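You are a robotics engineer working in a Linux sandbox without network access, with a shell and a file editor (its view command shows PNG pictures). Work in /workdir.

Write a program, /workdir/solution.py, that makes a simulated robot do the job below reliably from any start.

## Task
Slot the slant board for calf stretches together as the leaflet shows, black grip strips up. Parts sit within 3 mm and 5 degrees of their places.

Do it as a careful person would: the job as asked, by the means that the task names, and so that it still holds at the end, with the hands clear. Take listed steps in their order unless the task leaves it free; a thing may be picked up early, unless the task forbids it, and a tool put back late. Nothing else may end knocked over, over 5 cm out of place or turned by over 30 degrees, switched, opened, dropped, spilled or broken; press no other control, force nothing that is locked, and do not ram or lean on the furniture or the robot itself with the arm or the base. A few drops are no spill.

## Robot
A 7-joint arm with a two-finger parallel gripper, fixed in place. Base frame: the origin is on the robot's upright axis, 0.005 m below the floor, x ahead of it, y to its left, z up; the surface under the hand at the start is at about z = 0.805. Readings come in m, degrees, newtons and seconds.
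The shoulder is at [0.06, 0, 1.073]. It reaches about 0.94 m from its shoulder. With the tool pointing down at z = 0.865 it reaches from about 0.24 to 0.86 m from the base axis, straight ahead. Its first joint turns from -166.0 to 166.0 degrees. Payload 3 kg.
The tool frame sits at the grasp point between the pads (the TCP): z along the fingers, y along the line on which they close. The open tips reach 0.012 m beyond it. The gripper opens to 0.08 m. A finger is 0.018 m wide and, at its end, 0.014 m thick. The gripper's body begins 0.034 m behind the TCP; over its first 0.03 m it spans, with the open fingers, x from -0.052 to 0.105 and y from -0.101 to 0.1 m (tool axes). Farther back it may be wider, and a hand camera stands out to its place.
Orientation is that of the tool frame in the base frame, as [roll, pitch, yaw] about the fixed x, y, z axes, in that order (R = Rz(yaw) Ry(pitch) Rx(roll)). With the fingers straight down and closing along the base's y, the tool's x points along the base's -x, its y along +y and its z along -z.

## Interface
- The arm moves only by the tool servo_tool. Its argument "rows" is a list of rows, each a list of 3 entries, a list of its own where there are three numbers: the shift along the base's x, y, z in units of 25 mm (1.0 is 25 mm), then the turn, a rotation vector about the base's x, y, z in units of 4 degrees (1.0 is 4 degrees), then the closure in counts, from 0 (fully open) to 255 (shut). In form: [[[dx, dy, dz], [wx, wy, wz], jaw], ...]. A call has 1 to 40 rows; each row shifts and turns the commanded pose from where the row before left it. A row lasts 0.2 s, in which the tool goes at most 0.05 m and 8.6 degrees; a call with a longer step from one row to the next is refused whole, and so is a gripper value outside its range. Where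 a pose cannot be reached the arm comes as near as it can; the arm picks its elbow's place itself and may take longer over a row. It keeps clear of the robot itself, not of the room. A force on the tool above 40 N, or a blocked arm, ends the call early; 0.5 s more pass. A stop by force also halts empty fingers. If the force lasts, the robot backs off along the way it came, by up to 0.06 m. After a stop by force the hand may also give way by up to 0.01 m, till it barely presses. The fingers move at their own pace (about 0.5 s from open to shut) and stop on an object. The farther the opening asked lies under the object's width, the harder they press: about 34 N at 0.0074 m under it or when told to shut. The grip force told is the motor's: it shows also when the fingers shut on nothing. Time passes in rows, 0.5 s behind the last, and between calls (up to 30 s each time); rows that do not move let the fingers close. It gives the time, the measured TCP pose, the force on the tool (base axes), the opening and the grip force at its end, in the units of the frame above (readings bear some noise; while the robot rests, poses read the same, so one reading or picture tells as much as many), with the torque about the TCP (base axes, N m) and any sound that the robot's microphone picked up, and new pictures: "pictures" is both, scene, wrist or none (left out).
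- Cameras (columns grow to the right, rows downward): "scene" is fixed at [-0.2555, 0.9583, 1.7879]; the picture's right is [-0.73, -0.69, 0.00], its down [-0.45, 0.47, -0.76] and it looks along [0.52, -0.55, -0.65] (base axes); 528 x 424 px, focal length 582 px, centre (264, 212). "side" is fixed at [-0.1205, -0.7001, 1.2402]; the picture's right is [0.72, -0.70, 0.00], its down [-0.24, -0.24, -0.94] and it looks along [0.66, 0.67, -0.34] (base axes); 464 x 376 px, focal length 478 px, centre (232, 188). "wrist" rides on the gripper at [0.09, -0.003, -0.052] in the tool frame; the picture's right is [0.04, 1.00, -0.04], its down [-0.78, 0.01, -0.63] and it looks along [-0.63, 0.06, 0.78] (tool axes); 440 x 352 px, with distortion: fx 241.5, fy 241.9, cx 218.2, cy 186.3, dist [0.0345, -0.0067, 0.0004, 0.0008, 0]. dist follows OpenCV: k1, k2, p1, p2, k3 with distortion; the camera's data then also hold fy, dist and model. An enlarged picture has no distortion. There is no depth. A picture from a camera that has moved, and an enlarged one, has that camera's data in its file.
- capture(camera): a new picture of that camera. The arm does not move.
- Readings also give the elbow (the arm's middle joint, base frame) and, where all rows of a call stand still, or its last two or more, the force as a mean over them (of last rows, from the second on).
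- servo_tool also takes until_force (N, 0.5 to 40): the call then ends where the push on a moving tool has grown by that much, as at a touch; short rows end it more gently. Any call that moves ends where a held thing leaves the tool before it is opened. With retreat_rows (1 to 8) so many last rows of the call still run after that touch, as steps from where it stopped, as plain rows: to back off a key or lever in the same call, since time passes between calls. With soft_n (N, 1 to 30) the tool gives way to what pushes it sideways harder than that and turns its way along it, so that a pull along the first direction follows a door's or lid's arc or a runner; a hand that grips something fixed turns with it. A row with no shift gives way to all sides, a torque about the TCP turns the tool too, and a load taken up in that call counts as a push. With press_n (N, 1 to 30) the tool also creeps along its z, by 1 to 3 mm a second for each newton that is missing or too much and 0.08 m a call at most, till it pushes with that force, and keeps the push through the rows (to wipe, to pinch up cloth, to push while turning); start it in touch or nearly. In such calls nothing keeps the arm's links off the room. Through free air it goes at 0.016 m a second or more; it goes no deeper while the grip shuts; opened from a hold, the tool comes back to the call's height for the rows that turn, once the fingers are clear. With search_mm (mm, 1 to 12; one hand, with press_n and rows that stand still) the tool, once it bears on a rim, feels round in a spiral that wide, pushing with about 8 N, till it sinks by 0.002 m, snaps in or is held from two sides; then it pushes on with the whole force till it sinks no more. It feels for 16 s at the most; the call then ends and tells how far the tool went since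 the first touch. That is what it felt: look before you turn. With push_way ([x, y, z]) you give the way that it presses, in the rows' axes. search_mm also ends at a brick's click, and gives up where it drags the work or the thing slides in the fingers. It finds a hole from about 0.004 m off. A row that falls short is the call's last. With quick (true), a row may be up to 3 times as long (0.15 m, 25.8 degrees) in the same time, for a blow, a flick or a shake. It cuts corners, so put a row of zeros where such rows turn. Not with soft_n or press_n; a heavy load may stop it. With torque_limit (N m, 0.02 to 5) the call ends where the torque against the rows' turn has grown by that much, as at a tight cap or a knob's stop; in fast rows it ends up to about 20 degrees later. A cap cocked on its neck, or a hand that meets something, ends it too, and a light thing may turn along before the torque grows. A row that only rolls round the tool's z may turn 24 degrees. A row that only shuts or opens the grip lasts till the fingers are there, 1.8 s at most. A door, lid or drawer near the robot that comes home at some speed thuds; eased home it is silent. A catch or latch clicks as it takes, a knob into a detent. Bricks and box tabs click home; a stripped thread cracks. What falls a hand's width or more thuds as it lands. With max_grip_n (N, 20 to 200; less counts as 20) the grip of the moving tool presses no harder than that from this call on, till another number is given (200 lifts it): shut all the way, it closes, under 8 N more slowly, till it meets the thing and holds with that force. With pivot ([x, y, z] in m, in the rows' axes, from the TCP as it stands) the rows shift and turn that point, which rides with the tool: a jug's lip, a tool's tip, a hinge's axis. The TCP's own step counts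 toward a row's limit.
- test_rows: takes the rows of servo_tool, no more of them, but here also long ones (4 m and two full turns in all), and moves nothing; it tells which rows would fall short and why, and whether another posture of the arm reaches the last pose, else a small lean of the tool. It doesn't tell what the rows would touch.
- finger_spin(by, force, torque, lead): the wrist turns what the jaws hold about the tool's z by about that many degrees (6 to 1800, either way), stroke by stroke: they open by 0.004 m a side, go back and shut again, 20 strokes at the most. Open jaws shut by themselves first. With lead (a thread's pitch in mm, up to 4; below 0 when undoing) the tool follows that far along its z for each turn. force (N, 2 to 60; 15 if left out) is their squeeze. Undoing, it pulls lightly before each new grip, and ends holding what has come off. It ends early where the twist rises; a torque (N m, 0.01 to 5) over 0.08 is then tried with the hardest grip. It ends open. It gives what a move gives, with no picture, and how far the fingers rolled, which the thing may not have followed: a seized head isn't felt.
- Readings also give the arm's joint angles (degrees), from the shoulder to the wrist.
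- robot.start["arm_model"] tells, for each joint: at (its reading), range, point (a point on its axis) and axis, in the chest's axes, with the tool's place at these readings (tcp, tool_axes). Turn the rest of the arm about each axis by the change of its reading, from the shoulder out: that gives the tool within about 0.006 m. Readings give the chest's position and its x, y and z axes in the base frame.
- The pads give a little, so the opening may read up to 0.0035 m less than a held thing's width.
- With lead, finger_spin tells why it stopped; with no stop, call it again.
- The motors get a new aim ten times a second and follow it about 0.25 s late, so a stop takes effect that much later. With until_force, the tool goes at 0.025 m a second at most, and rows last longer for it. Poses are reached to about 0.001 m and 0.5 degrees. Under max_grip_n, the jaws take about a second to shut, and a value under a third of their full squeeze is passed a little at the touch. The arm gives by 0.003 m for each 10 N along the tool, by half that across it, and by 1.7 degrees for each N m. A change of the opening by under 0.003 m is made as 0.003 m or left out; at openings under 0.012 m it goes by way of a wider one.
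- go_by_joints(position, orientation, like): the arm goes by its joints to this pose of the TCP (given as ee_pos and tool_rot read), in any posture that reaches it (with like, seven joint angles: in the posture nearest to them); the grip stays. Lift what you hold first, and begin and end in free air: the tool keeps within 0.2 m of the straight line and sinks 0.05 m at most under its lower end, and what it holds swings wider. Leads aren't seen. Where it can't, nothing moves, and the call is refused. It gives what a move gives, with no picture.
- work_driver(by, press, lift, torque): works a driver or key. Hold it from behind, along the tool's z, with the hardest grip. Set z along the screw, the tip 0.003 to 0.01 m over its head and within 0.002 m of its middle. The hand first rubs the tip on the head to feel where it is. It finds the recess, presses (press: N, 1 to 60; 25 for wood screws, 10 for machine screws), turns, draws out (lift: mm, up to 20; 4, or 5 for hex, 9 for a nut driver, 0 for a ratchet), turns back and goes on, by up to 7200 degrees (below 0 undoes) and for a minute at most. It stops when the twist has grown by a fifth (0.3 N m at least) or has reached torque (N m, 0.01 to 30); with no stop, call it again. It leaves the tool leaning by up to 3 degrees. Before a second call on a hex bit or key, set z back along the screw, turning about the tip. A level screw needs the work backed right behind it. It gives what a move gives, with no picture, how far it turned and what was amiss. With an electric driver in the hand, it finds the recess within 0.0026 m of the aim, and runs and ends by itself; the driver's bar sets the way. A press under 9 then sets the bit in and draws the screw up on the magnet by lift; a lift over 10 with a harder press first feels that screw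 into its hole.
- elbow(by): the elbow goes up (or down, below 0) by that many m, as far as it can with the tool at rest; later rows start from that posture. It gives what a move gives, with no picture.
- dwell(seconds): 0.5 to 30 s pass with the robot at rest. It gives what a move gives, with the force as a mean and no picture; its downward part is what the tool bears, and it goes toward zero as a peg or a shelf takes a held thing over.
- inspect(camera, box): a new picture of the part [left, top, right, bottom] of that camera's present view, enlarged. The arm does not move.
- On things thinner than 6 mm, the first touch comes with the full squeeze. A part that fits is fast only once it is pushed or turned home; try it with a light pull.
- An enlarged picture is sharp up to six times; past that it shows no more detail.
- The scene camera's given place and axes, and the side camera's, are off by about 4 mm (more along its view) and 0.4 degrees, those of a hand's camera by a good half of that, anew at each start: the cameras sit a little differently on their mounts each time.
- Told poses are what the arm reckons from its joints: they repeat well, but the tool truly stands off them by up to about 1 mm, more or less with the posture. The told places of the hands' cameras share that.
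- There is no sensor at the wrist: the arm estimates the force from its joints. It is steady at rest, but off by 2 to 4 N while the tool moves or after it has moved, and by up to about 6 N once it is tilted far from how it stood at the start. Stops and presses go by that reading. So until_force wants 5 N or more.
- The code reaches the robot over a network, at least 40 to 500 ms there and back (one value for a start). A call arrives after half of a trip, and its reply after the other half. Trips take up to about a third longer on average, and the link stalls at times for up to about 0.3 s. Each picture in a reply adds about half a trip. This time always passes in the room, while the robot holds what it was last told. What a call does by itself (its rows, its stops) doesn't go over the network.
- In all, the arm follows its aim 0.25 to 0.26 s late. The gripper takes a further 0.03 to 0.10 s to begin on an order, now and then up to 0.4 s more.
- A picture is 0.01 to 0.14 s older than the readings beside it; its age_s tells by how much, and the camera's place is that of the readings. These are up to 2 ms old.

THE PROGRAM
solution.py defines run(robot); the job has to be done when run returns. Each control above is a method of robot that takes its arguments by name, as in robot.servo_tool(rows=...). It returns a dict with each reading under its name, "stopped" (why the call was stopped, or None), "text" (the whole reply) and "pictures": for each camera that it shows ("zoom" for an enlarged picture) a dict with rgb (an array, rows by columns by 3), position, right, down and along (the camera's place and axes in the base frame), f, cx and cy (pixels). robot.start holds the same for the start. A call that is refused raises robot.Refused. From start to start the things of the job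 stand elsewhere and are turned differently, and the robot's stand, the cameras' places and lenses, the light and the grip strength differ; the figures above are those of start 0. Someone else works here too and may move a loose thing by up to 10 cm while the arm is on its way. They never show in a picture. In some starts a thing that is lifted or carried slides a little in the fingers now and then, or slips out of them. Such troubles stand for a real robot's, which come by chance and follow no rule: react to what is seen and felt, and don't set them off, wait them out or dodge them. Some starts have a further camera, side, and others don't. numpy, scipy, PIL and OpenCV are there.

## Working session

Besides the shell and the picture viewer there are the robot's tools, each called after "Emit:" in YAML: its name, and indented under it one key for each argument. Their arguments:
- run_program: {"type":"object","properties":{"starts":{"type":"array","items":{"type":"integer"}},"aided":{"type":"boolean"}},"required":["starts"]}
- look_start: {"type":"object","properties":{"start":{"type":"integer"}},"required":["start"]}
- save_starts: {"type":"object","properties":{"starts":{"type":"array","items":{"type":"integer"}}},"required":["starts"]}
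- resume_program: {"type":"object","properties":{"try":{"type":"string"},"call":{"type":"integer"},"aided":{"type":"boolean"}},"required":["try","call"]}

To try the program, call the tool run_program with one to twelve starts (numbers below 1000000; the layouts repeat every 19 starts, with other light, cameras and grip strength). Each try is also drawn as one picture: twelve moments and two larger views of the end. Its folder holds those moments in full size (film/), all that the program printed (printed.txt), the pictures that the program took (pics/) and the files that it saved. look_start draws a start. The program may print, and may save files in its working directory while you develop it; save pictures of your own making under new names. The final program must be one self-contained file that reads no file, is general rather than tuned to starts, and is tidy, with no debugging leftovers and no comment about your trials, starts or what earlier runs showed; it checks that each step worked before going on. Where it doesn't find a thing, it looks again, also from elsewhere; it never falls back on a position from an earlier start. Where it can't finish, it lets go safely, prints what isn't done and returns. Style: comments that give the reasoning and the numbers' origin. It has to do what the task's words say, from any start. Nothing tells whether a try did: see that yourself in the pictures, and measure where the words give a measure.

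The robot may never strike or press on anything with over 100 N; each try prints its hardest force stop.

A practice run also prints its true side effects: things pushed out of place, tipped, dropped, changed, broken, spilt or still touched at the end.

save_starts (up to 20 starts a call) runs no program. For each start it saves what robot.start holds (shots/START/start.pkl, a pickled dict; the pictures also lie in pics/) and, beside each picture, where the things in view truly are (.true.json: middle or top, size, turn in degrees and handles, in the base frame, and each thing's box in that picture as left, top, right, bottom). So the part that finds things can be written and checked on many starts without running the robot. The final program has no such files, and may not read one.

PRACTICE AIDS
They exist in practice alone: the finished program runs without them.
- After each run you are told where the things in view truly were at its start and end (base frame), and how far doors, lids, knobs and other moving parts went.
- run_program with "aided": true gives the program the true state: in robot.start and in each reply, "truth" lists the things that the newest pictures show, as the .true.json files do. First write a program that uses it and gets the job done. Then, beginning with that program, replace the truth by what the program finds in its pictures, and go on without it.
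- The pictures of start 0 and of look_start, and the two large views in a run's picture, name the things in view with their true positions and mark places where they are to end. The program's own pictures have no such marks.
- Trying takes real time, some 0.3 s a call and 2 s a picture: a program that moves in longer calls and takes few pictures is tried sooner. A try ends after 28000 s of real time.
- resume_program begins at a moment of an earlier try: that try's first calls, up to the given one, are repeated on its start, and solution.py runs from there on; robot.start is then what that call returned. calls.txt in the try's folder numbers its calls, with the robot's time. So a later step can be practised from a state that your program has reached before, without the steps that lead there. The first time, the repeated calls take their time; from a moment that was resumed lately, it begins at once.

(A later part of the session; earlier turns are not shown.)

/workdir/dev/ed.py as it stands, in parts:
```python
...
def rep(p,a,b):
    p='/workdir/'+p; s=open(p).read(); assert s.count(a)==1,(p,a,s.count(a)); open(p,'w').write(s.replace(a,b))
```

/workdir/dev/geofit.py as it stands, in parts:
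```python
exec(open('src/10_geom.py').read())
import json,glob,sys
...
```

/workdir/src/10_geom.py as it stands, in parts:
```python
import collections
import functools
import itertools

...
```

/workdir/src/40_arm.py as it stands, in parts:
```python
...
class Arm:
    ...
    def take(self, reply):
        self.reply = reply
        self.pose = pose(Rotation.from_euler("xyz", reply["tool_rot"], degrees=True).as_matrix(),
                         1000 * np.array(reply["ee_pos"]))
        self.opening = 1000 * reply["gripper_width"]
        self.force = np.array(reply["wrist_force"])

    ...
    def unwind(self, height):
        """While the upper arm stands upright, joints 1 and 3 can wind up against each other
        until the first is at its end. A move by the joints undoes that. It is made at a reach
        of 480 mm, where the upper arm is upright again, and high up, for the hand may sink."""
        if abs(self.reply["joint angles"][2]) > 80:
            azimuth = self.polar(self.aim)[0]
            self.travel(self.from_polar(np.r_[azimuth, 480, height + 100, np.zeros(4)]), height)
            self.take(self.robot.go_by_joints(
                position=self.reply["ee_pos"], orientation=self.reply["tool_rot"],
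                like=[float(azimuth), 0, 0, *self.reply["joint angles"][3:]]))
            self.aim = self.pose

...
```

Emit:
run_program:
  starts: [116]
  aided: true

```text
start 116: the program ran to its end; ended at 48 s after 20 calls; force stops 0; side effects: none; picture: runs/034_start116/film.png
truly, at the start (base frame, m): base plate middle [0.459, 0.376, 0.809], turned -50.0 degrees; low cross rib middle [0.635, 0.239, 0.84], turned 122.0 degrees; tall cross rib middle [0.672, 0.181, 0.86], turned 122.0 degrees; wedge side middle [0.597, 0.496, 0.878], turned 126.0 degrees; wedge side middle [0.657, 0.54, 0.878], turned 126.0 degrees; heel bar middle [0.713, 0.102, 0.825], turned -60.0 degrees; tread slat middle [0.131, 0.733, 0.812], turned -91.0 degrees; tread slat middle [0.231, 0.647, 0.815], turned 157.0 degrees; tread slat middle [0.308, 0.617, 0.815], turned 146.0 degrees; tread slat middle [0.331, 0.553, 0.815], turned 142.0 degrees; tread slat middle [0.746, -0.018, 0.813], turned 54.0 degrees; tread board middle [0.274, 0.632, 0.802], turned -44.0 degrees
truly, at the end (base frame, m): base plate middle [0.459, 0.376, 0.809], turned -50.0 degrees; low cross rib middle [0.635, 0.239, 0.84], turned 122.0 degrees; tall cross rib middle [0.672, 0.181, 0.86], turned 122.0 degrees; wedge side middle [0.597, 0.496, 0.878], turned 126.0 degrees; wedge side middle [0.657, 0.54, 0.878], turned 126.0 degrees; heel bar middle [0.713, 0.102, 0.825], turned -60.0 degrees; tread slat middle [0.131, 0.733, 0.812], turned -91.0 degrees; tread slat middle [0.231, 0.647, 0.815], turned 157.0 degrees; tread slat middle [0.308, 0.617, 0.815], turned 146.0 degrees; tread slat middle [0.331, 0.553, 0.815], turned 142.0 degrees; tread slat middle [0.746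, -0.018, 0.813], turned 54.0 degrees
truly, parts that move: add key slides from 0 (shut) to 2 (open) mm: -0 at the start, -0 to -0 on the way, -0 at the end; start key slides from 0 (shut) to 2 (open) mm: -0 at the start, -0 to -0 on the way, -0 at the end; clear key slides from 0 (shut) to 2 (open) mm: -0 at the start, -0 to -0 on the way, -0 at the end
The slant board is put together.
```

```bash
cd /workdir; tr -s ' ' < runs/034_start116/trace.txt | sed -E 's/F \[.*q /q /' | cut -c1-170 | head -30
```

```text
 #1 t4 19 [ 440.7 176.8 1119.8] q [ 59 -28 -30 136 -14 69 12] lag [-0.2 -0.7 -0.2] [ 0.1 -0. 0. ]
 #2 t6 0 {'by': 0.2} [ 440.8 177.2 1119.8] q [ 50 -26 -22 136 -10 68 9] out of reach, approached as far as the arm can: row 1
 #3 t8 0 {'position': [0.4408, 0.1772, 1.1198], 'orientation': [-180.0, 0.0, -155.0], 'like': [150, -25, -125, 120, 20, 60, -10]} [ 441.2 177.4 1120. ] q [ 97 -52 -56 133
wound
 #4 t10 10 [ 592.6 372.8 1049.8] q [ 158 -45 -103 93 -44 77 26] lag [-0.1 -0. -0.2] [-0.1 -0.1 -0.4]
 #5 t11 0 {'by': 0.2} [ 592. 372.5 1049.5] q [ 162 -35 -114 94 -34 72 20] out of reach, approached as far as the arm can: row 1
 #6 t14 9 [ 661.6 219.4 1120.3] q [ 144 -32 -108 90 -31 79 18] lag [-0.1 0.5 0.3] [0.1 0. 0.1]
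 #7 t15 0 {'by': 0.2} [ 661.7 219.4 1120.2] q [ 162 -19 -135 91 -13 74 8] out of reach, approached as far as the arm can: row 1
 #8 t17 0 {'position': [0.6617, 0.2194, 1.1202], 'orientation': [179.9, 0.0, -159.8], 'like': [160, -65, -100, 70, -60, 105, 8]} [ 661.9 218.9 1120.1] q [140 -53 -89 87 -
wound
 #9 t19 7 [ 510.6 164.9 1109.8] q [109 -56 -66 123 -50 88 38] lag [-0.8 0.8 -0.3] [ 0.1 -0.1 0.2]
 #10 t22 0 {'by': 0.2} [ 510.9 165.3 1110.5] q [ 37 -13 -16 127 -4 66 3] out of reach, approached as far as the arm can: row 1
 #11 t23 0 {'position': [0.5109, 0.1653, 1.1105], 'orientation': [179.9, -0.1, -159.7], 'like': [19.994576076712555, 0, 0, 127.3, -4.0, 66.0, 3.0]} [ 510.8 165.3 1110.5] 
 #12 t26 9 [ 623.5 325. 1049.9] q [25 19 5 96 -1 65 1] lag [ 0.3 0. -0.1] [-0.2 0.1 0. ]
 #13 t31 22 [ 407.2 -200.1 1119.9] q [ -8 -29 -18 139 -9 69 8] lag [ 0.5 -0.1 -0.1] [-0. 0.1 0.2]
 #14 t34 0 {'position': [0.4072, -0.2001, 1.1199], 'orientation': [-179.9, -0.1, 150.2], 'like': [-140, -25, 110, 130, -20, 60, 10]} [ 407.5 -200.2 1119.7] q [-84 -41 45 
wound
 #15 t36 10 [ 670.7 -222.1 1050.1] q [-150 -32 118 94 30 70 -18] lag [-0.4 0.2 0.1] [ 0.1 0.3 -0.1]
 #16 t38 0 {'by': 0.2} [ 670.9 -223. 1050.4] q [-162 -24 135 95 18 67 -11] out of reach, approached as far as the arm can: row 1
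 #17 t40 8 [ 510.7 -164. 1110.6] q [-140 23 126 126 -20 68 16] lag [-0.5 0.7 0.6] [-0.2 -0.2 0.3]
 #18 t41 0 {'by': 0.2} [ 511.2 -164.1 1110.5] q [-146 20 131 127 -16 67 13] out of reach, approached as far as the arm can: row 1
 #19 t46 0 {'position': [0.5112, -0.1641, 1.1105], 'orientation': [-179.9, 0.1, 160.2], 'like': [-20.062928679710126, 0, 0, 127.0, -16.6, 67.9, 13.0]} [ 510.8 -164.1 1110
 #20 t48 8 [ 671.3 -223.4 1050.1] q [-17 19 -3 95 1 65 0] lag [ 0.4 -0.4 -0.3] [0.3 0.2 0.1]
real 31.89 cpu 0.56
```

```bash
cd /workdir/dev; cat > /tmp/e.py <<'EOF'
from ed import *
rep('src/40_arm.py','''            self.take(self.robot.go_by_joints(
                position=self.reply["ee_pos"], orientation=self.reply["tool_rot"],
                like=[float(azimuth), 0, 0, *self.reply["joint angles"][3:]]))
''','''            with contextlib.suppress(self.robot.Refused):
                self.take(self.robot.go_by_joints(
                    position=self.reply["ee_pos"], orientation=self.reply["tool_rot"],
                    like=[float(azimuth), 0, 0, *self.reply["joint angles"][3:]]))
''')
rep('src/10_geom.py','import collections\n','import collections\nimport contextlib\n')
EOF
PYTHONPATH=. python3 /tmp/e.py; cd ..; ./build.sh; rm -f runs/02[4-7]*/state_*.pkl; df -h /workdir | tail -1
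```

```text
/dev/vda        252G   11G   71G  14% /
```

Emit:
run_program:
  starts: [120,121,122,123,124,125,126,127,128,129]

```text
start 120: the program ran to its end; ended at 1090 s after 642 calls; force stops 1, the hardest at 52 N; side effects: none; picture: runs/035_start120/film.png
truly, at the start (base frame, m): base plate middle [0.517, 0.173, 0.808], turned -82.0 degrees; low cross rib middle [0.543, -0.029, 0.836], turned 99.0 degrees; tall cross rib middle [0.551, -0.091, 0.855], turned 98.0 degrees; wedge side middle [0.701, 0.242, 0.871], turned 96.0 degrees; wedge side middle [0.768, 0.249, 0.871], turned 96.0 degrees; heel bar middle [0.578, -0.176, 0.823], turned -79.0 degrees; tread slat middle [0.519, 0.665, 0.811], turned 144.0 degrees; tread slat middle [0.52, 0.529, 0.814], turned 89.0 degrees; tread slat middle [0.476, 0.468, 0.814], turned 98.0 degrees; tread slat middle [0.512, 0.387, 0.814], turned 74.0 degrees; tread slat middle [0.568, -0.327, 0.806], turned 108.0 degrees; tread board middle [0.5, 0.497, 0.802], turned -90.0 degrees
truly, at the end (base frame, m): base plate middle [0.516, 0.172, 0.808], turned -82.0 degrees; low cross rib middle [0.509, 0.22, 0.834], turned 98.0 degrees; tall cross rib middle [0.527, 0.091, 0.853], turned 98.0 degrees; wedge side middle [0.463, 0.165, 0.882], turned -82.0 degrees; wedge side middle [0.568, 0.179, 0.882], turned -82.0 degrees; heel bar middle [0.5, 0.288, 0.871], turned -82.0 degrees; tread slat middle [0.524, 0.115, 0.925], turned 98.0 degrees; tread slat middle [0.517, 0.16, 0.909], turned 98.0 degrees; tread slat middle [0.505, 0.249, 0.876], turned 98.0 degrees; tread slat middle [0.511, 0.204, 0.892], turned 98.0 degrees; tread slat middle [0.53, 0.07, 0.942], turned 98.0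 degrees; tread board middle [0.5, 0.497, 0.802], turned -90.0 degrees; wedge board middle [0.736, 0.246, 0.81], turned -84.0 degrees; middle bench drawer middle [0.634, 0.182, 0.667], slid to 0.0 (shut 0.0, open 0.36)
truly, parts that move: start key slides from 0 (shut) to 2 (open) mm: -0 at the start, -0 to -0 on the way, -0 at the end; add key slides from 0 (shut) to 2 (open) mm: -0 at the start, -0 to -0 on the way, -0 at the end; clear key slides from 0 (shut) to 2 (open) mm: -0 at the start, -0 to -0 on the way, -0 at the end; middle bench drawer slides from 0 (shut) to 360 (open) mm: 0 at the start, 0 to 0 on the way, 0 at the end; mat spray trigger turns from 0 (shut) to 20 (open) degrees: -0 at the start, -0 to -0 on the way, -0 at the end; right bench drawer slides from 0 (shut) to 360 (open) mm: 0 at the start, 0 to 0 on the way, 0 at the end; left bench drawer slides from 0 (shut) to 360 (open) mm: 0 at the start, 0 to 0 on the way, 0 at the end
Trouble: the part has slipped out of the fingers.
Trouble: the part has slipped out of the fingers.
Trouble: the part has slipped out of the fingers.
Trouble: the low rib is not where it was seen.
Trouble: the low rib has turned in the fingers.
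The slant board is put together.

start 121: the program ran to its end; ended at 775 s after 461 calls; force stops 0; side effects: none; picture: runs/035_start121/film.png
truly, at the start (base frame, m): base plate middle [0.443, 0.067, 0.801], turned -91.0 degrees; low cross rib middle [0.485, -0.123, 0.826], turned 87.0 degrees; tall cross rib middle [0.48, -0.209, 0.847], turned 83.0 degrees; wedge side middle [0.664, 0.052, 0.862], turned 97.0 degrees; wedge side middle [0.729, 0.06, 0.862], turned 97.0 degrees; heel bar middle [0.457, -0.254, 0.815], turned 75.0 degrees; tread slat middle [0.486, 0.552, 0.804], turned 59.0 degrees; tread slat middle [0.458, 0.437, 0.807], turned 82.0 degrees; tread slat middle [0.468, 0.358, 0.807], turned 93.0 degrees; tread slat middle [0.497, 0.29, 0.807], turned 99.0 degrees; tread slat middle [0.515, -0.478, 0.799], turned 84.0 degrees; add key middle [0.665, -0.256, 0.851], slid to -0.0 (shut 0.0, open 0.002); start key middle [0.659, -0.296, 0.851], slid to -0.0 (shut 0.0, open 0.002); rib board middle [0.476, -0.241, 0.802], turned -97.0 degrees; clear key middle [0.653, -0.335, 0.851], slid to -0.0 (shut 0.0, open 0.002); hold timer middle [0.653, -0.295, 0.821], turned -99.0 degrees
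truly, at the end (base frame, m): base plate middle [0.442, 0.065, 0.801], turned -91.0 degrees; low cross rib middle [0.443, 0.112, 0.827], turned 89.0 degrees; tall cross rib middle [0.44, -0.014, 0.845], turned 89.0 degrees; wedge side middle [0.391, 0.067, 0.873], turned -91.0 degrees; wedge side middle [0.494, 0.065, 0.873], turned -91.0 degrees; heel bar middle [0.445, 0.179, 0.862], turned 89.0 degrees; tread slat middle [0.441, 0.01, 0.915], turned -91.0 degrees; tread slat middle [0.442, 0.053, 0.899], turned 89.0 degrees; tread slat middle [0.443, 0.097, 0.883], turned 89.0 degrees; tread slat middle [0.444, 0.141, 0.867], turned 89.0 degrees; tread slat middle [0.44, -0.034, 0.931], turned 89.0 degrees; tread board middle [0.478, 0.384, 0.796], turned -86.0 degrees; wedge board middle [0.697, 0.056, 0.803], turned -83.0 degrees; middle bench drawer middle [0.575, 0.061, 0.66], slid to 0.0 (shut 0.0, open 0.36); yoga block middle [0.742, 0.472, 0.83], turned 17.0 degrees
truly, parts that move: add key slides from 0 (shut) to 2 (open) mm: -0 at the start, -0 to -0 on the way, -0 at the end; start key slides from 0 (shut) to 2 (open) mm: -0 at the start, -0 to -0 on the way, -0 at the end; clear key slides from 0 (shut) to 2 (open) mm: -0 at the start, -0 to -0 on the way, -0 at the end; middle bench drawer slides from 0 (shut) to 360 (open) mm: 0 at the start, 0 to 0 on the way, 0 at the end; mat spray trigger turns from 0 (shut) to 20 (open) degrees: -0 at the start, -0 to -0 on the way, -0 at the end; left bench drawer slides from 0 (shut) to 360 (open) mm: 51.5 at the start, 51.5 to 51.5 on the way, 51.5 at the end
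The slant board is put together.

start 122: the program ran to its end; ended at 1078 s after 566 calls; force stops 1, the hardest at 87 N; side effects: none; picture: runs/035_start122/film.png
truly, at the start (base frame, m): base plate middle [0.357, 0.324, 0.805], turned -52.0 degrees; low cross rib middle [0.478, 0.151, 0.834], turned 135.0 degrees; tall cross rib middle [0.523, 0.106, 0.853], turned 136.0 degrees; wedge side middle [0.477, 0.434, 0.869], turned 130.0 degrees; wedge side middle [0.53, 0.477, 0.869], turned 130.0 degrees; heel bar middle [0.56, 0.052, 0.82], turned 116.0 degrees; tread slat middle [0.013, 0.73, 0.804], turned -65.0 degrees; tread slat middle [0.104, 0.556, 0.811], turned -46.0 degrees; tread slat middle [0.141, 0.508, 0.811], turned 126.0 degrees; tread slat middle [0.179, 0.463, 0.811], turned 130.0 degrees; tread slat middle [0.595, -0.037, 0.811], turned 134.0 degrees; tread board middle [0.128, 0.55, 0.8], turned -49.0 degrees; wedge board middle [0.504, 0.455, 0.807], turned -50.0 degrees; middle bench drawer middle [0.417, 0.4, 0.664], slid to 0.0 (shut 0.0, open 0.36)
truly, at the end (base frame, m): base plate middle [0.357, 0.324, 0.805], turned -52.0 degrees; low cross rib middle [0.327, 0.363, 0.832], turned 129.0 degrees; tall cross rib middle [0.409, 0.259, 0.851], turned 128.0 degrees; wedge side middle [0.315, 0.291, 0.881], turned -52.0 degrees; wedge side middle [0.399, 0.358, 0.881], turned -52.0 degrees; heel bar middle [0.283, 0.417, 0.869], turned 128.0 degrees; tread slat middle [0.423, 0.243, 0.941], turned -52.0 degrees; tread slat middle [0.337, 0.351, 0.891], turned -52.0 degrees; tread slat middle [0.394, 0.279, 0.925], turned 128.0 degrees; tread slat middle [0.308, 0.387, 0.874], turned 129.0 degrees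; tread slat middle [0.365, 0.315, 0.908], turned 129.0 degrees; tread board middle [0.128, 0.55, 0.8], turned -49.0 degrees; wedge board middle [0.504, 0.455, 0.807], turned -50.0 degrees; middle bench drawer middle [0.417, 0.4, 0.664], slid to 0.0 (shut 0.0, open 0.36); yoga block middle [0.274, 0.797, 0.834], turned 12.0 degrees; slant board leaflet middle [0.633, 0.622, 0.928], turned -54.0 degrees
truly, parts that move: middle bench drawer slides from 0 (shut) to 360 (open) mm: 0 at the start, 0 to 0 on the way, 0 at the end; add key slides from 0 (shut) to 2 (open) mm: -0 at the start, -0 to -0 on the way, -0 at the end; mat spray trigger turns from 0 (shut) to 20 (open) degrees: -0 at the start, -0 to -0 on the way, -0 at the end; start key slides from 0 (shut) to 2 (open) mm: -0 at the start, -0 to -0 on the way, -0 at the end; clear key slides from 0 (shut) to 2 (open) mm: -0 at the start, -0 to -0 on the way, -0 at the end; left bench drawer slides from 0 (shut) to 360 (open) mm: 0 at the start, 0 to 0 on the way, 0 at the end
Trouble: the part has slipped out of the fingers.
Trouble: the part has slipped out of the fingers.
Trouble: the slat is not where it was seen.
The slant board is put together.

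start 123: the program ran to its end; ended at 640 s after 415 calls; force stops 0; side effects: none; picture: runs/035_start123/film.png
truly, at the start (base frame, m): base plate middle [0.527, 0.077, 0.814], turned -79.0 degrees; low cross rib middle [0.53, -0.133, 0.842], turned 86.0 degrees; tall cross rib middle [0.526, -0.196, 0.861], turned 86.0 degrees; wedge side middle [0.684, 0.096, 0.877], turned 93.0 degrees; wedge side middle [0.752, 0.099, 0.877], turned 93.0 degrees; heel bar middle [0.507, -0.248, 0.828], turned 70.0 degrees; tread slat middle [0.456, 0.598, 0.818], turned -159.0 degrees; tread slat middle [0.532, 0.459, 0.82], turned 76.0 degrees; tread slat middle [0.505, 0.389, 0.82], turned -102.0 degrees; tread slat middle [0.512, 0.335, 0.82], turned 80.0 degrees; tread slat middle [0.522, -0.376, 0.818], turned -158.0 degrees; tread board middle [0.519, 0.427, 0.808], turned -91.0 degrees
truly, at the end (base frame, m): base plate middle [0.526, 0.076, 0.814], turned -79.0 degrees; low cross rib middle [0.517, 0.124, 0.84], turned 101.0 degrees; tall cross rib middle [0.541, -0.005, 0.859], turned 101.0 degrees; wedge side middle [0.473, 0.066, 0.889], turned -79.0 degrees; wedge side middle [0.578, 0.086, 0.889], turned -79.0 degrees; heel bar middle [0.503, 0.192, 0.877], turned 101.0 degrees; tread slat middle [0.546, -0.027, 0.949], turned 101.0 degrees; tread slat middle [0.528, 0.063, 0.916], turned 101.0 degrees; tread slat middle [0.519, 0.108, 0.899], turned -79.0 degrees; tread slat middle [0.511, 0.153, 0.882], turned 101.0 degrees; tread slat middle [0.537, 0.018, 0.932], turned -79.0 degrees; tread board middle [0.519, 0.427, 0.808], turned -91.0 degrees; wedge board middle [0.718, 0.097, 0.816], turned -87.0 degrees; middle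 bench drawer middle [0.61, 0.09, 0.672], slid to 0.0 (shut 0.0, open 0.36)
truly, parts that move: mat spray trigger turns from 0 (shut) to 20 (open) degrees: -0 at the start, -0 to -0 on the way, -0 at the end; add key slides from 0 (shut) to 2 (open) mm: -0 at the start, -0 to -0 on the way, -0 at the end; start key slides from 0 (shut) to 2 (open) mm: -0 at the start, -0 to -0 on the way, -0 at the end; clear key slides from 0 (shut) to 2 (open) mm: -0 at the start, -0 to -0 on the way, -0 at the end; middle bench drawer slides from 0 (shut) to 360 (open) mm: 0 at the start, 0 to 0 on the way, 0 at the end; left bench drawer slides from 0 (shut) to 360 (open) mm: 0 at the start, 0 to 0 on the way, 0 at the end
The slant board is put together.

start 124: the program ran to its end; ended at 729 s after 437 calls; force stops 0; side effects: none; picture: runs/035_start124/film.png
truly, at the start (base frame, m): base plate middle [0.457, 0.355, 0.814], turned -41.0 degrees; low cross rib middle [0.603, 0.207, 0.842], turned 131.0 degrees; tall cross rib middle [0.645, 0.159, 0.861], turned 131.0 degrees; wedge side middle [0.547, 0.471, 0.877], turned 131.0 degrees; wedge side middle [0.599, 0.516, 0.877], turned 131.0 degrees; heel bar middle [0.647, 0.075, 0.828], turned 146.0 degrees; tread slat middle [0.065, 0.658, 0.818], turned 52.0 degrees; tread slat middle [0.189, 0.633, 0.82], turned -35.0 degrees; tread slat middle [0.222, 0.559, 0.82], turned 145.0 degrees; tread slat middle [0.278, 0.534, 0.82], turned 137.0 degrees; tread slat middle [0.823, 0.066, 0.818], turned -123.0 degrees; rib board middle [0.667, 0.133, 0.815], turned -49.0 degrees; add key middle [0.804, 0.226, 0.863], slid to -0.0 (shut 0.0, open 0.002)
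truly, at the end (base frame, m): base plate middle [0.458, 0.355, 0.814], turned -41.0 degrees; low cross rib middle [0.422, 0.387, 0.84], turned 138.0 degrees; tall cross rib middle [0.521, 0.3, 0.859], turned 138.0 degrees; wedge side middle [0.423, 0.315, 0.889], turned -41.0 degrees; wedge side middle [0.494, 0.395, 0.889], turned -41.0 degrees; heel bar middle [0.37, 0.433, 0.877], turned 138.0 degrees; tread slat middle [0.538, 0.286, 0.949], turned -42.0 degrees; tread slat middle [0.468, 0.346, 0.916], turned -42.0 degrees; tread slat middle [0.434, 0.377, 0.899], turned 138.0 degrees; tread slat middle [0.399, 0.406, 0.882], turned 138.0 degrees; tread slat middle [0.503, 0.316, 0.933], turned -42.0 degrees; wedge board middle [0.574, 0.494, 0.816], turned -49.0 degrees; tread board middle [0.219, 0.599, 0.808], turned -48.0 degrees; middle bench drawer middle [0.502, 0.43, 0.672], slid to 0.0 (shut 0.0, open 0.36); slant board leaflet middle [0.733, 0.624, 0.937], turned -49.0 degrees; yoga block middle [0.35, 0.853, 0.842], turned 85.0 degrees
truly, parts that move: add key slides from 0 (shut) to 2 (open) mm: -0 at the start, -0 to -0 on the way, -0 at the end; mat spray trigger turns from 0 (shut) to 20 (open) degrees: -0 at the start, -0 to -0 on the way, -0 at the end; middle bench drawer slides from 0 (shut) to 360 (open) mm: 0 at the start, 0 to 0 on the way, 0 at the end; start key slides from 0 (shut) to 2 (open) mm: -0 at the start, -0 to -0 on the way, -0 at the end; clear key slides from 0 (shut) to 2 (open) mm: -0 at the start, -0 to -0 on the way, -0 at the end; left bench drawer slides from 0 (shut) to 360 (open) mm: 0 at the start, 0 to 0 on the way, 0 at the end
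The slant board is put together.

start 125: the program ran to its end; ended at 705 s after 421 calls; force stops 1, the hardest at 40 N; side effects: none; picture: runs/035_start125/film.png
truly, at the start (base frame, m): base plate middle [0.381, 0.291, 0.809], turned 127.0 degrees; low cross rib middle [0.52, 0.14, 0.837], turned 137.0 degrees; tall cross rib middle [0.567, 0.096, 0.857], turned 137.0 degrees; wedge side middle [0.525, 0.383, 0.873], turned 133.0 degrees; wedge side middle [0.575, 0.43, 0.873], turned 133.0 degrees; heel bar middle [0.639, 0.05, 0.823], turned -38.0 degrees; tread slat middle [0.072, 0.599, 0.815], turned 102.0 degrees; tread slat middle [0.164, 0.559, 0.815], turned 137.0 degrees; tread slat middle [0.195, 0.511, 0.815], turned 136.0 degrees; tread slat middle [0.247, 0.477, 0.815], turned 128.0 degrees; tread slat middle [0.762, -0.092, 0.807], turned -41.0 degrees; rib board middle [0.592, 0.073, 0.81], turned -43.0 degrees
truly, at the end (base frame, m): base plate middle [0.381, 0.291, 0.809], turned 127.0 degrees; low cross rib middle [0.411, 0.252, 0.835], turned 127.0 degrees; tall cross rib middle [0.33, 0.358, 0.855], turned 127.0 degrees; wedge side middle [0.337, 0.258, 0.885], turned 127.0 degrees; wedge side middle [0.424, 0.324, 0.885], turned 127.0 degrees; heel bar middle [0.454, 0.196, 0.873], turned -53.0 degrees; tread slat middle [0.345, 0.339, 0.929], turned -53.0 degrees; tread slat middle [0.373, 0.302, 0.912], turned 127.0 degrees; tread slat middle [0.401, 0.265, 0.895], turned 127.0 degrees; tread slat middle [0.429, 0.228, 0.878], turned 127.0 degrees; tread slat middle [0.317, 0.376, 0.946], turned -53.0 degrees; wedge board middle [0.55, 0.407, 0.811], turned -47.0 degrees; rib board middle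 [0.592, 0.073, 0.81], turned -43.0 degrees; middle bench drawer middle [0.458, 0.366, 0.667], slid to 0.0 (shut 0.0, open 0.36); add key middle [0.754, 0.153, 0.857], slid to -0.0 (shut 0.0, open 0.002); slant board leaflet middle [0.689, 0.559, 0.931], turned -48.0 degrees
truly, parts that move: start key slides from 0 (shut) to 2 (open) mm: -0 at the start, -0 to -0 on the way, -0 at the end; add key slides from 0 (shut) to 2 (open) mm: -0 at the start, -0 to -0 on the way, -0 at the end; clear key slides from 0 (shut) to 2 (open) mm: -0 at the start, -0 to -0 on the way, -0 at the end; middle bench drawer slides from 0 (shut) to 360 (open) mm: 0 at the start, 0 to 0 on the way, 0 at the end; mat spray trigger turns from 0 (shut) to 20 (open) degrees: -0 at the start, -0 to -0 on the way, -0 at the end
The slant board is put together.

start 126: the program ran to its end; ended at 786 s after 426 calls; force stops 0; side effects: none; picture: runs/035_start126/film.png
truly, at the start (base frame, m): base plate middle [0.317, 0.48, 0.81], turned -53.0 degrees; low cross rib middle [0.463, 0.318, 0.841], turned 131.0 degrees; tall cross rib middle [0.508, 0.266, 0.861], turned 131.0 degrees; wedge side middle [0.429, 0.608, 0.878], turned 137.0 degrees; wedge side middle [0.479, 0.662, 0.878], turned 137.0 degrees; heel bar middle [0.561, 0.198, 0.826], turned 146.0 degrees; tread slat middle [0.046, 0.766, 0.816], turned 129.0 degrees; tread slat middle [0.074, 0.705, 0.816], turned 134.0 degrees; tread slat middle [0.118, 0.658, 0.816], turned 128.0 degrees; tread slat middle [0.173, 0.612, 0.816], turned 125.0 degrees; tread slat middle [0.674, 0.178, 0.816], turned 59.0 degrees; rib board middle [0.532, 0.238, 0.811], turned -49.0 degrees; add key middle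 [0.694, 0.328, 0.858], slid to -0.0 (shut 0.0, open 0.002); start key middle [0.721, 0.298, 0.858], slid to -0.0 (shut 0.0, open 0.002); hold timer middle [0.717, 0.294, 0.828], turned -48.0 degrees; clear key middle [0.748, 0.269, 0.858], slid to -0.0 (shut 0.0, open 0.002)
truly, at the end (base frame, m): base plate middle [0.317, 0.481, 0.81], turned -53.0 degrees; low cross rib middle [0.287, 0.521, 0.839], turned 127.0 degrees; tall cross rib middle [0.381, 0.41, 0.871], turned 127.0 degrees; wedge side middle [0.282, 0.443, 0.909], turned -53.0 degrees; wedge side middle [0.373, 0.513, 0.911], turned -53.0 degrees; heel bar middle [0.561, 0.198, 0.826], turned 146.0 degrees; tread slat middle [0.046, 0.766, 0.816], turned 129.0 degrees; tread slat middle [0.074, 0.705, 0.816], turned 134.0 degrees; tread slat middle [0.118, 0.658, 0.816], turned 128.0 degrees; tread slat middle [0.173, 0.612, 0.816], turned 125.0 degrees; tread slat middle [0.674, 0.178, 0.816], turned 60.0 degrees; wedge board middle [0.454, 0.635, 0.812], turned -43.0 degrees; middle bench drawer middle [0.395, 0.536, 0.668], slid to 0.0 (shut 0.0, open 0.36); rib board middle [0.532, 0.238, 0.811], turned -49.0 degrees; slant board leaflet middle [0.62, 0.741, 0.932], turned -49.0 degrees; add key middle [0.694, 0.328, 0.858], slid to -0.0 (shut 0.0, open 0.002)
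truly, parts that move: add key slides from 0 (shut) to 2 (open) mm: -0 at the start, -0 to -0 on the way, -0 at the end; start key slides from 0 (shut) to 2 (open) mm: -0 at the start, -0 to -0 on the way, -0 at the end; clear key slides from 0 (shut) to 2 (open) mm: -0 at the start, -0 to -0 on the way, -0 at the end; mat spray trigger turns from 0 (shut) to 20 (open) degrees: -0 at the start, -0 to -0 on the way, -0 at the end; middle bench drawer slides from 0 (shut) to 360 (open) mm: 0 at the start, 0 to 0 on the way, 0 at the end; right bench drawer slides from 0 (shut) to 360 (open) mm: 0 at the start, 0 to 0 on the way, 0 at the end
Trouble: the wedge is not home.
Trouble: the base plate has moved.
Trouble: the base plate has moved.
Trouble: the base plate has moved.
Trouble: the desk is not where the wedge was to be set down.
Trouble: the base plate has moved.
Trouble: the base plate has moved.
Trouble: the base plate has moved.
Trouble: the desk is not where the wedge was to be set down.
Trouble: the wedge is not where it was seen.
Trouble: the base plate has moved.
Trouble: the base plate has moved.
Trouble: the desk is not where the wedge was to be set down.
Not done. Still to be put in: wedge, heel bar, slat, slat, slat, slat, slat

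start 127: the program ran to its end; ended at 843 s after 504 calls; force stops 0; side effects: none; picture: runs/035_start127/film.png
truly, at the start (base frame, m): base plate middle [0.506, 0.336, 0.803], turned -45.0 degrees; low cross rib middle [0.641, 0.154, 0.833], turned 131.0 degrees; tall cross rib middle [0.686, 0.102, 0.854], turned 131.0 degrees; wedge side middle [0.627, 0.472, 0.871], turned 126.0 degrees; wedge side middle [0.686, 0.516, 0.871], turned 126.0 degrees; heel bar middle [0.711, 0.036, 0.818], turned 128.0 degrees; tread slat middle [0.158, 0.73, 0.805], turned -149.0 degrees; tread slat middle [0.29, 0.645, 0.809], turned -37.0 degrees; tread slat middle [0.343, 0.583, 0.809], turned 141.0 degrees; tread slat middle [0.394, 0.517, 0.809], turned 128.0 degrees; tread slat middle [0.799, -0.072, 0.806], turned 177.0 degrees; tread board middle [0.321, 0.597, 0.796], turned -54.0 degrees
truly, at the end (base frame, m): base plate middle [0.506, 0.335, 0.803], turned -45.0 degrees; low cross rib middle [0.468, 0.373, 0.831], turned 135.0 degrees; tall cross rib middle [0.569, 0.272, 0.852], turned 135.0 degrees; wedge side middle [0.464, 0.294, 0.884], turned -45.0 degrees; wedge side middle [0.547, 0.377, 0.884], turned -45.0 degrees; heel bar middle [0.415, 0.427, 0.872], turned 135.0 degrees; tread slat middle [0.586, 0.255, 0.95], turned 135.0 degrees; tread slat middle [0.516, 0.326, 0.913], turned -45.0 degrees; tread slat middle [0.445, 0.396, 0.877], turned 135.0 degrees; tread slat middle [0.48, 0.361, 0.895], turned 135.0 degrees; tread slat middle [0.551, 0.291, 0.931], turned 135.0 degrees; tread board middle [0.321, 0.597, 0.796], turned -54.0 degrees; wedge board middle [0.66, 0.497, 0.805], turned -55.0 degrees; middle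 bench drawer middle [0.579, 0.406, 0.66], slid to 0.0 (shut 0.0, open 0.36); slant board leaflet middle [0.78, 0.638, 0.925], turned -53.0 degrees; yoga block middle [0.446, 0.836, 0.83], turned 29.0 degrees
truly, parts that move: middle bench drawer slides from 0 (shut) to 360 (open) mm: 0 at the start, 0 to 0 on the way, 0 at the end; add key slides from 0 (shut) to 2 (open) mm: -0 at the start, -0 to -0 on the way, -0 at the end; start key slides from 0 (shut) to 2 (open) mm: -0 at the start, -0 to -0 on the way, -0 at the end; clear key slides from 0 (shut) to 2 (open) mm: -0 at the start, -0 to -0 on the way, -0 at the end; mat spray trigger turns from 0 (shut) to 20 (open) degrees: -0 at the start, -0 to -0 on the way, -0 at the end; left bench drawer slides from 0 (shut) to 360 (open) mm: 0 at the start, 0 to 0 on the way, 0 at the end
Trouble: the part has slipped out of the fingers.
Trouble: the part has slipped out of the fingers.
The slant board is put together.

start 128: the program ran to its end; ended at 783 s after 482 calls; force stops 0; side effects: none; picture: runs/035_start128/film.png
truly, at the start (base frame, m): base plate middle [0.451, 0.465, 0.813], turned -48.0 degrees; low cross rib middle [0.627, 0.26, 0.843], turned 136.0 degrees; tall cross rib middle [0.676, 0.213, 0.863], turned 136.0 degrees; wedge side middle [0.587, 0.553, 0.88], turned 130.0 degrees; wedge side middle [0.643, 0.6, 0.88], turned 130.0 degrees; heel bar middle [0.705, 0.186, 0.829], turned 140.0 degrees; tread slat middle [0.084, 0.761, 0.817], turned -100.0 degrees; tread slat middle [0.186, 0.717, 0.819], turned 144.0 degrees; tread slat middle [0.226, 0.64, 0.819], turned 139.0 degrees; tread slat middle [0.34, 0.656, 0.819], turned 138.0 degrees; tread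 slat middle [0.799, 0.062, 0.818], turned -157.0 degrees; rib board middle [0.702, 0.188, 0.814], turned -44.0 degrees; add key middle [0.846, 0.303, 0.861], slid to -0.0 (shut 0.0, open 0.002)
truly, at the end (base frame, m): base plate middle [0.452, 0.465, 0.813], turned -47.0 degrees; low cross rib middle [0.417, 0.504, 0.841], turned 132.0 degrees; tall cross rib middle [0.511, 0.4, 0.861], turned 132.0 degrees; wedge side middle [0.409, 0.427, 0.893], turned -48.0 degrees; wedge side middle [0.494, 0.504, 0.893], turned -48.0 degrees; heel bar middle [0.367, 0.559, 0.881], turned 132.0 degrees; tread slat middle [0.461, 0.455, 0.922], turned 132.0 degrees; tread slat middle [0.428, 0.491, 0.904], turned 132.0 degrees; tread slat middle [0.395, 0.527, 0.886], turned 132.0 degrees; tread slat middle [0.527, 0.383, 0.957], turned 132.0 degrees; tread slat middle [0.494, 0.419, 0.939], turned 132.0 degrees; tread board middle [0.226, 0.675, 0.807], turned -49.0 degrees; wedge board middle [0.622, 0.583, 0.815], turned -53.0 degrees; middle bench drawer middle [0.541, 0.503, 0.671], slid to 0.0 (shut 0.0, open 0.36); yoga block middle [0.387, 0.956, 0.841], turned 39.0 degrees; slant board leaflet middle [0.77, 0.703, 0.935], turned -45.0 degrees
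truly, parts that move: add key slides from 0 (shut) to 2 (open) mm: -0 at the start, -0 to -0 on the way, -0 at the end; middle bench drawer slides from 0 (shut) to 360 (open) mm: 0 at the start, 0 to 0 on the way, 0 at the end; start key slides from 0 (shut) to 2 (open) mm: -0 at the start, -0 to -0 on the way, -0 at the end; clear key slides from 0 (shut) to 2 (open) mm: -0 at the start, -0 to -0 on the way, -0 at the end; mat spray trigger turns from 0 (shut) to 20 (open) degrees: -0 at the start, -0 to -0 on the way, -0 at the end; right bench drawer slides from 0 (shut) to 360 (open) mm: 0 at the start, 0 to 0 on the way, 0 at the end; left bench drawer slides from 0 (shut) to 360 (open) mm: 0 at the start, 0 to 0 on the way, 0 at the end
The slant board is put together.

start 129: the program ran to its end; ended at 859 s after 453 calls; force stops 0; side effects: none; picture: runs/035_start129/film.png
truly, at the start (base frame, m): base plate middle [0.559, 0.037, 0.81], turned -98.0 degrees; low cross rib middle [0.558, -0.151, 0.835], turned 83.0 degrees; tall cross rib middle [0.556, -0.234, 0.855], turned 82.0 degrees; wedge side middle [0.724, 0.082, 0.87], turned 98.0 degrees; wedge side middle [0.789, 0.091, 0.87], turned 98.0 degrees; heel bar middle [0.555, -0.301, 0.824], turned -98.0 degrees; tread slat middle [0.528, 0.516, 0.815], turned 141.0 degrees; tread slat middle [0.558, 0.402, 0.816], turned -73.0 degrees; tread slat middle [0.524, 0.342, 0.816], turned 102.0 degrees; tread slat middle [0.578, 0.287, 0.816], turned -86.0 degrees; tread slat middle [0.534, -0.476, 0.808], turned 30.0 degrees; rib board middle [0.551, -0.267, 0.811], turned -98.0 degrees; add key middle [0.715, -0.299, 0.859], slid to -0.0 (shut 0.0, open 0.002);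 start key middle [0.718, -0.339, 0.859], slid to -0.0 (shut 0.0, open 0.002); hold timer middle [0.712, -0.339, 0.83], turned -85.0 degrees; clear key middle [0.722, -0.379, 0.859], slid to -0.0 (shut 0.0, open 0.002)
truly, at the end (base frame, m): base plate middle [0.564, 0.048, 0.81], turned -98.0 degrees; low cross rib middle [0.752, 0.16, 0.88], turned 16.0 degrees; tall cross rib middle [0.623, -0.517, 0.846], turned -149.0 degrees; wedge side middle [0.58, -0.602, 0.869], turned 31.0 degrees; wedge side middle [0.755, 0.065, 0.829], turned -140.0 degrees; heel bar middle [0.555, -0.301, 0.824], turned -98.0 degrees; tread slat middle [0.528, 0.516, 0.815], turned 141.0 degrees; tread slat middle [0.558, 0.402, 0.816], turned -73.0 degrees; tread slat middle [0.524, 0.342, 0.816], turned 102.0 degrees; tread slat middle [0.578, 0.287, 0.816], turned -86.0 degrees; tread slat middle [0.534, -0.476, 0.808], turned 30.0 degrees; strap ring middle [0.711, -0.447, 0.803], turned 2.0 degrees; hold timer middle [0.712, -0.339, 0.83], turned -85.0 degrees; resistance band middle [0.847, -0.651, 0.803], its own corners [[0.721, -0.736, 0.801], [0.912, -0.69, 0.805], [0.902, -0.573, 0.803], [0.711, -0.619, 0.801]], 29% lying open; right bench drawer middle [0.671, -0.7, 0.669], slid to 0.0 (shut 0.0, open 0.36); stretch strap middle [0.896, -0.494, 0.82], its own corners [[0.732, -0.466, 0.803], [0.927, -0.514, 0.801], [0.927, -0.514, 0.841], [0.731, -0.426, 0.803]], 21% lying open
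truly, parts that move: add key slides from 0 (shut) to 2 (open) mm: -0 at the start, -0 to -0 on the way, -0 at the end; start key slides from 0 (shut) to 2 (open) mm: -0 at the start, -0 to -0 on the way, -0 at the end; clear key slides from 0 (shut) to 2 (open) mm: -0 at the start, -0 to -0 on the way, -0 at the end; middle bench drawer slides from 0 (shut) to 360 (open) mm: 0 at the start, 0 to 0 on the way, 0 at the end; mat spray trigger turns from 0 (shut) to 20 (open) degrees: -0 at the start, -0 to -0 on the way, -0 at the end; right bench drawer slides from 0 (shut) to 360 (open) mm: 0 at the start, 0 to 0 on the way, 0 at the end
Trouble: the wedge is not home.
Trouble: the base plate has moved.
Trouble: the base plate has moved.
Trouble: the base plate has moved.
Trouble: the desk is not where the wedge was to be set down.
Trouble: the wedge is not where it was seen.
Trouble: the wedge is not where it was seen.
Trouble: the base plate has moved.
Trouble: the base plate has moved.
Trouble: the base plate has moved.
Trouble: the base plate has moved.
Trouble: the base plate has moved.
Trouble: the desk is not where the wedge was to be set down.
Not done. Still to be put in: wedge, heel bar, slat, slat, slat, slat, slat
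```

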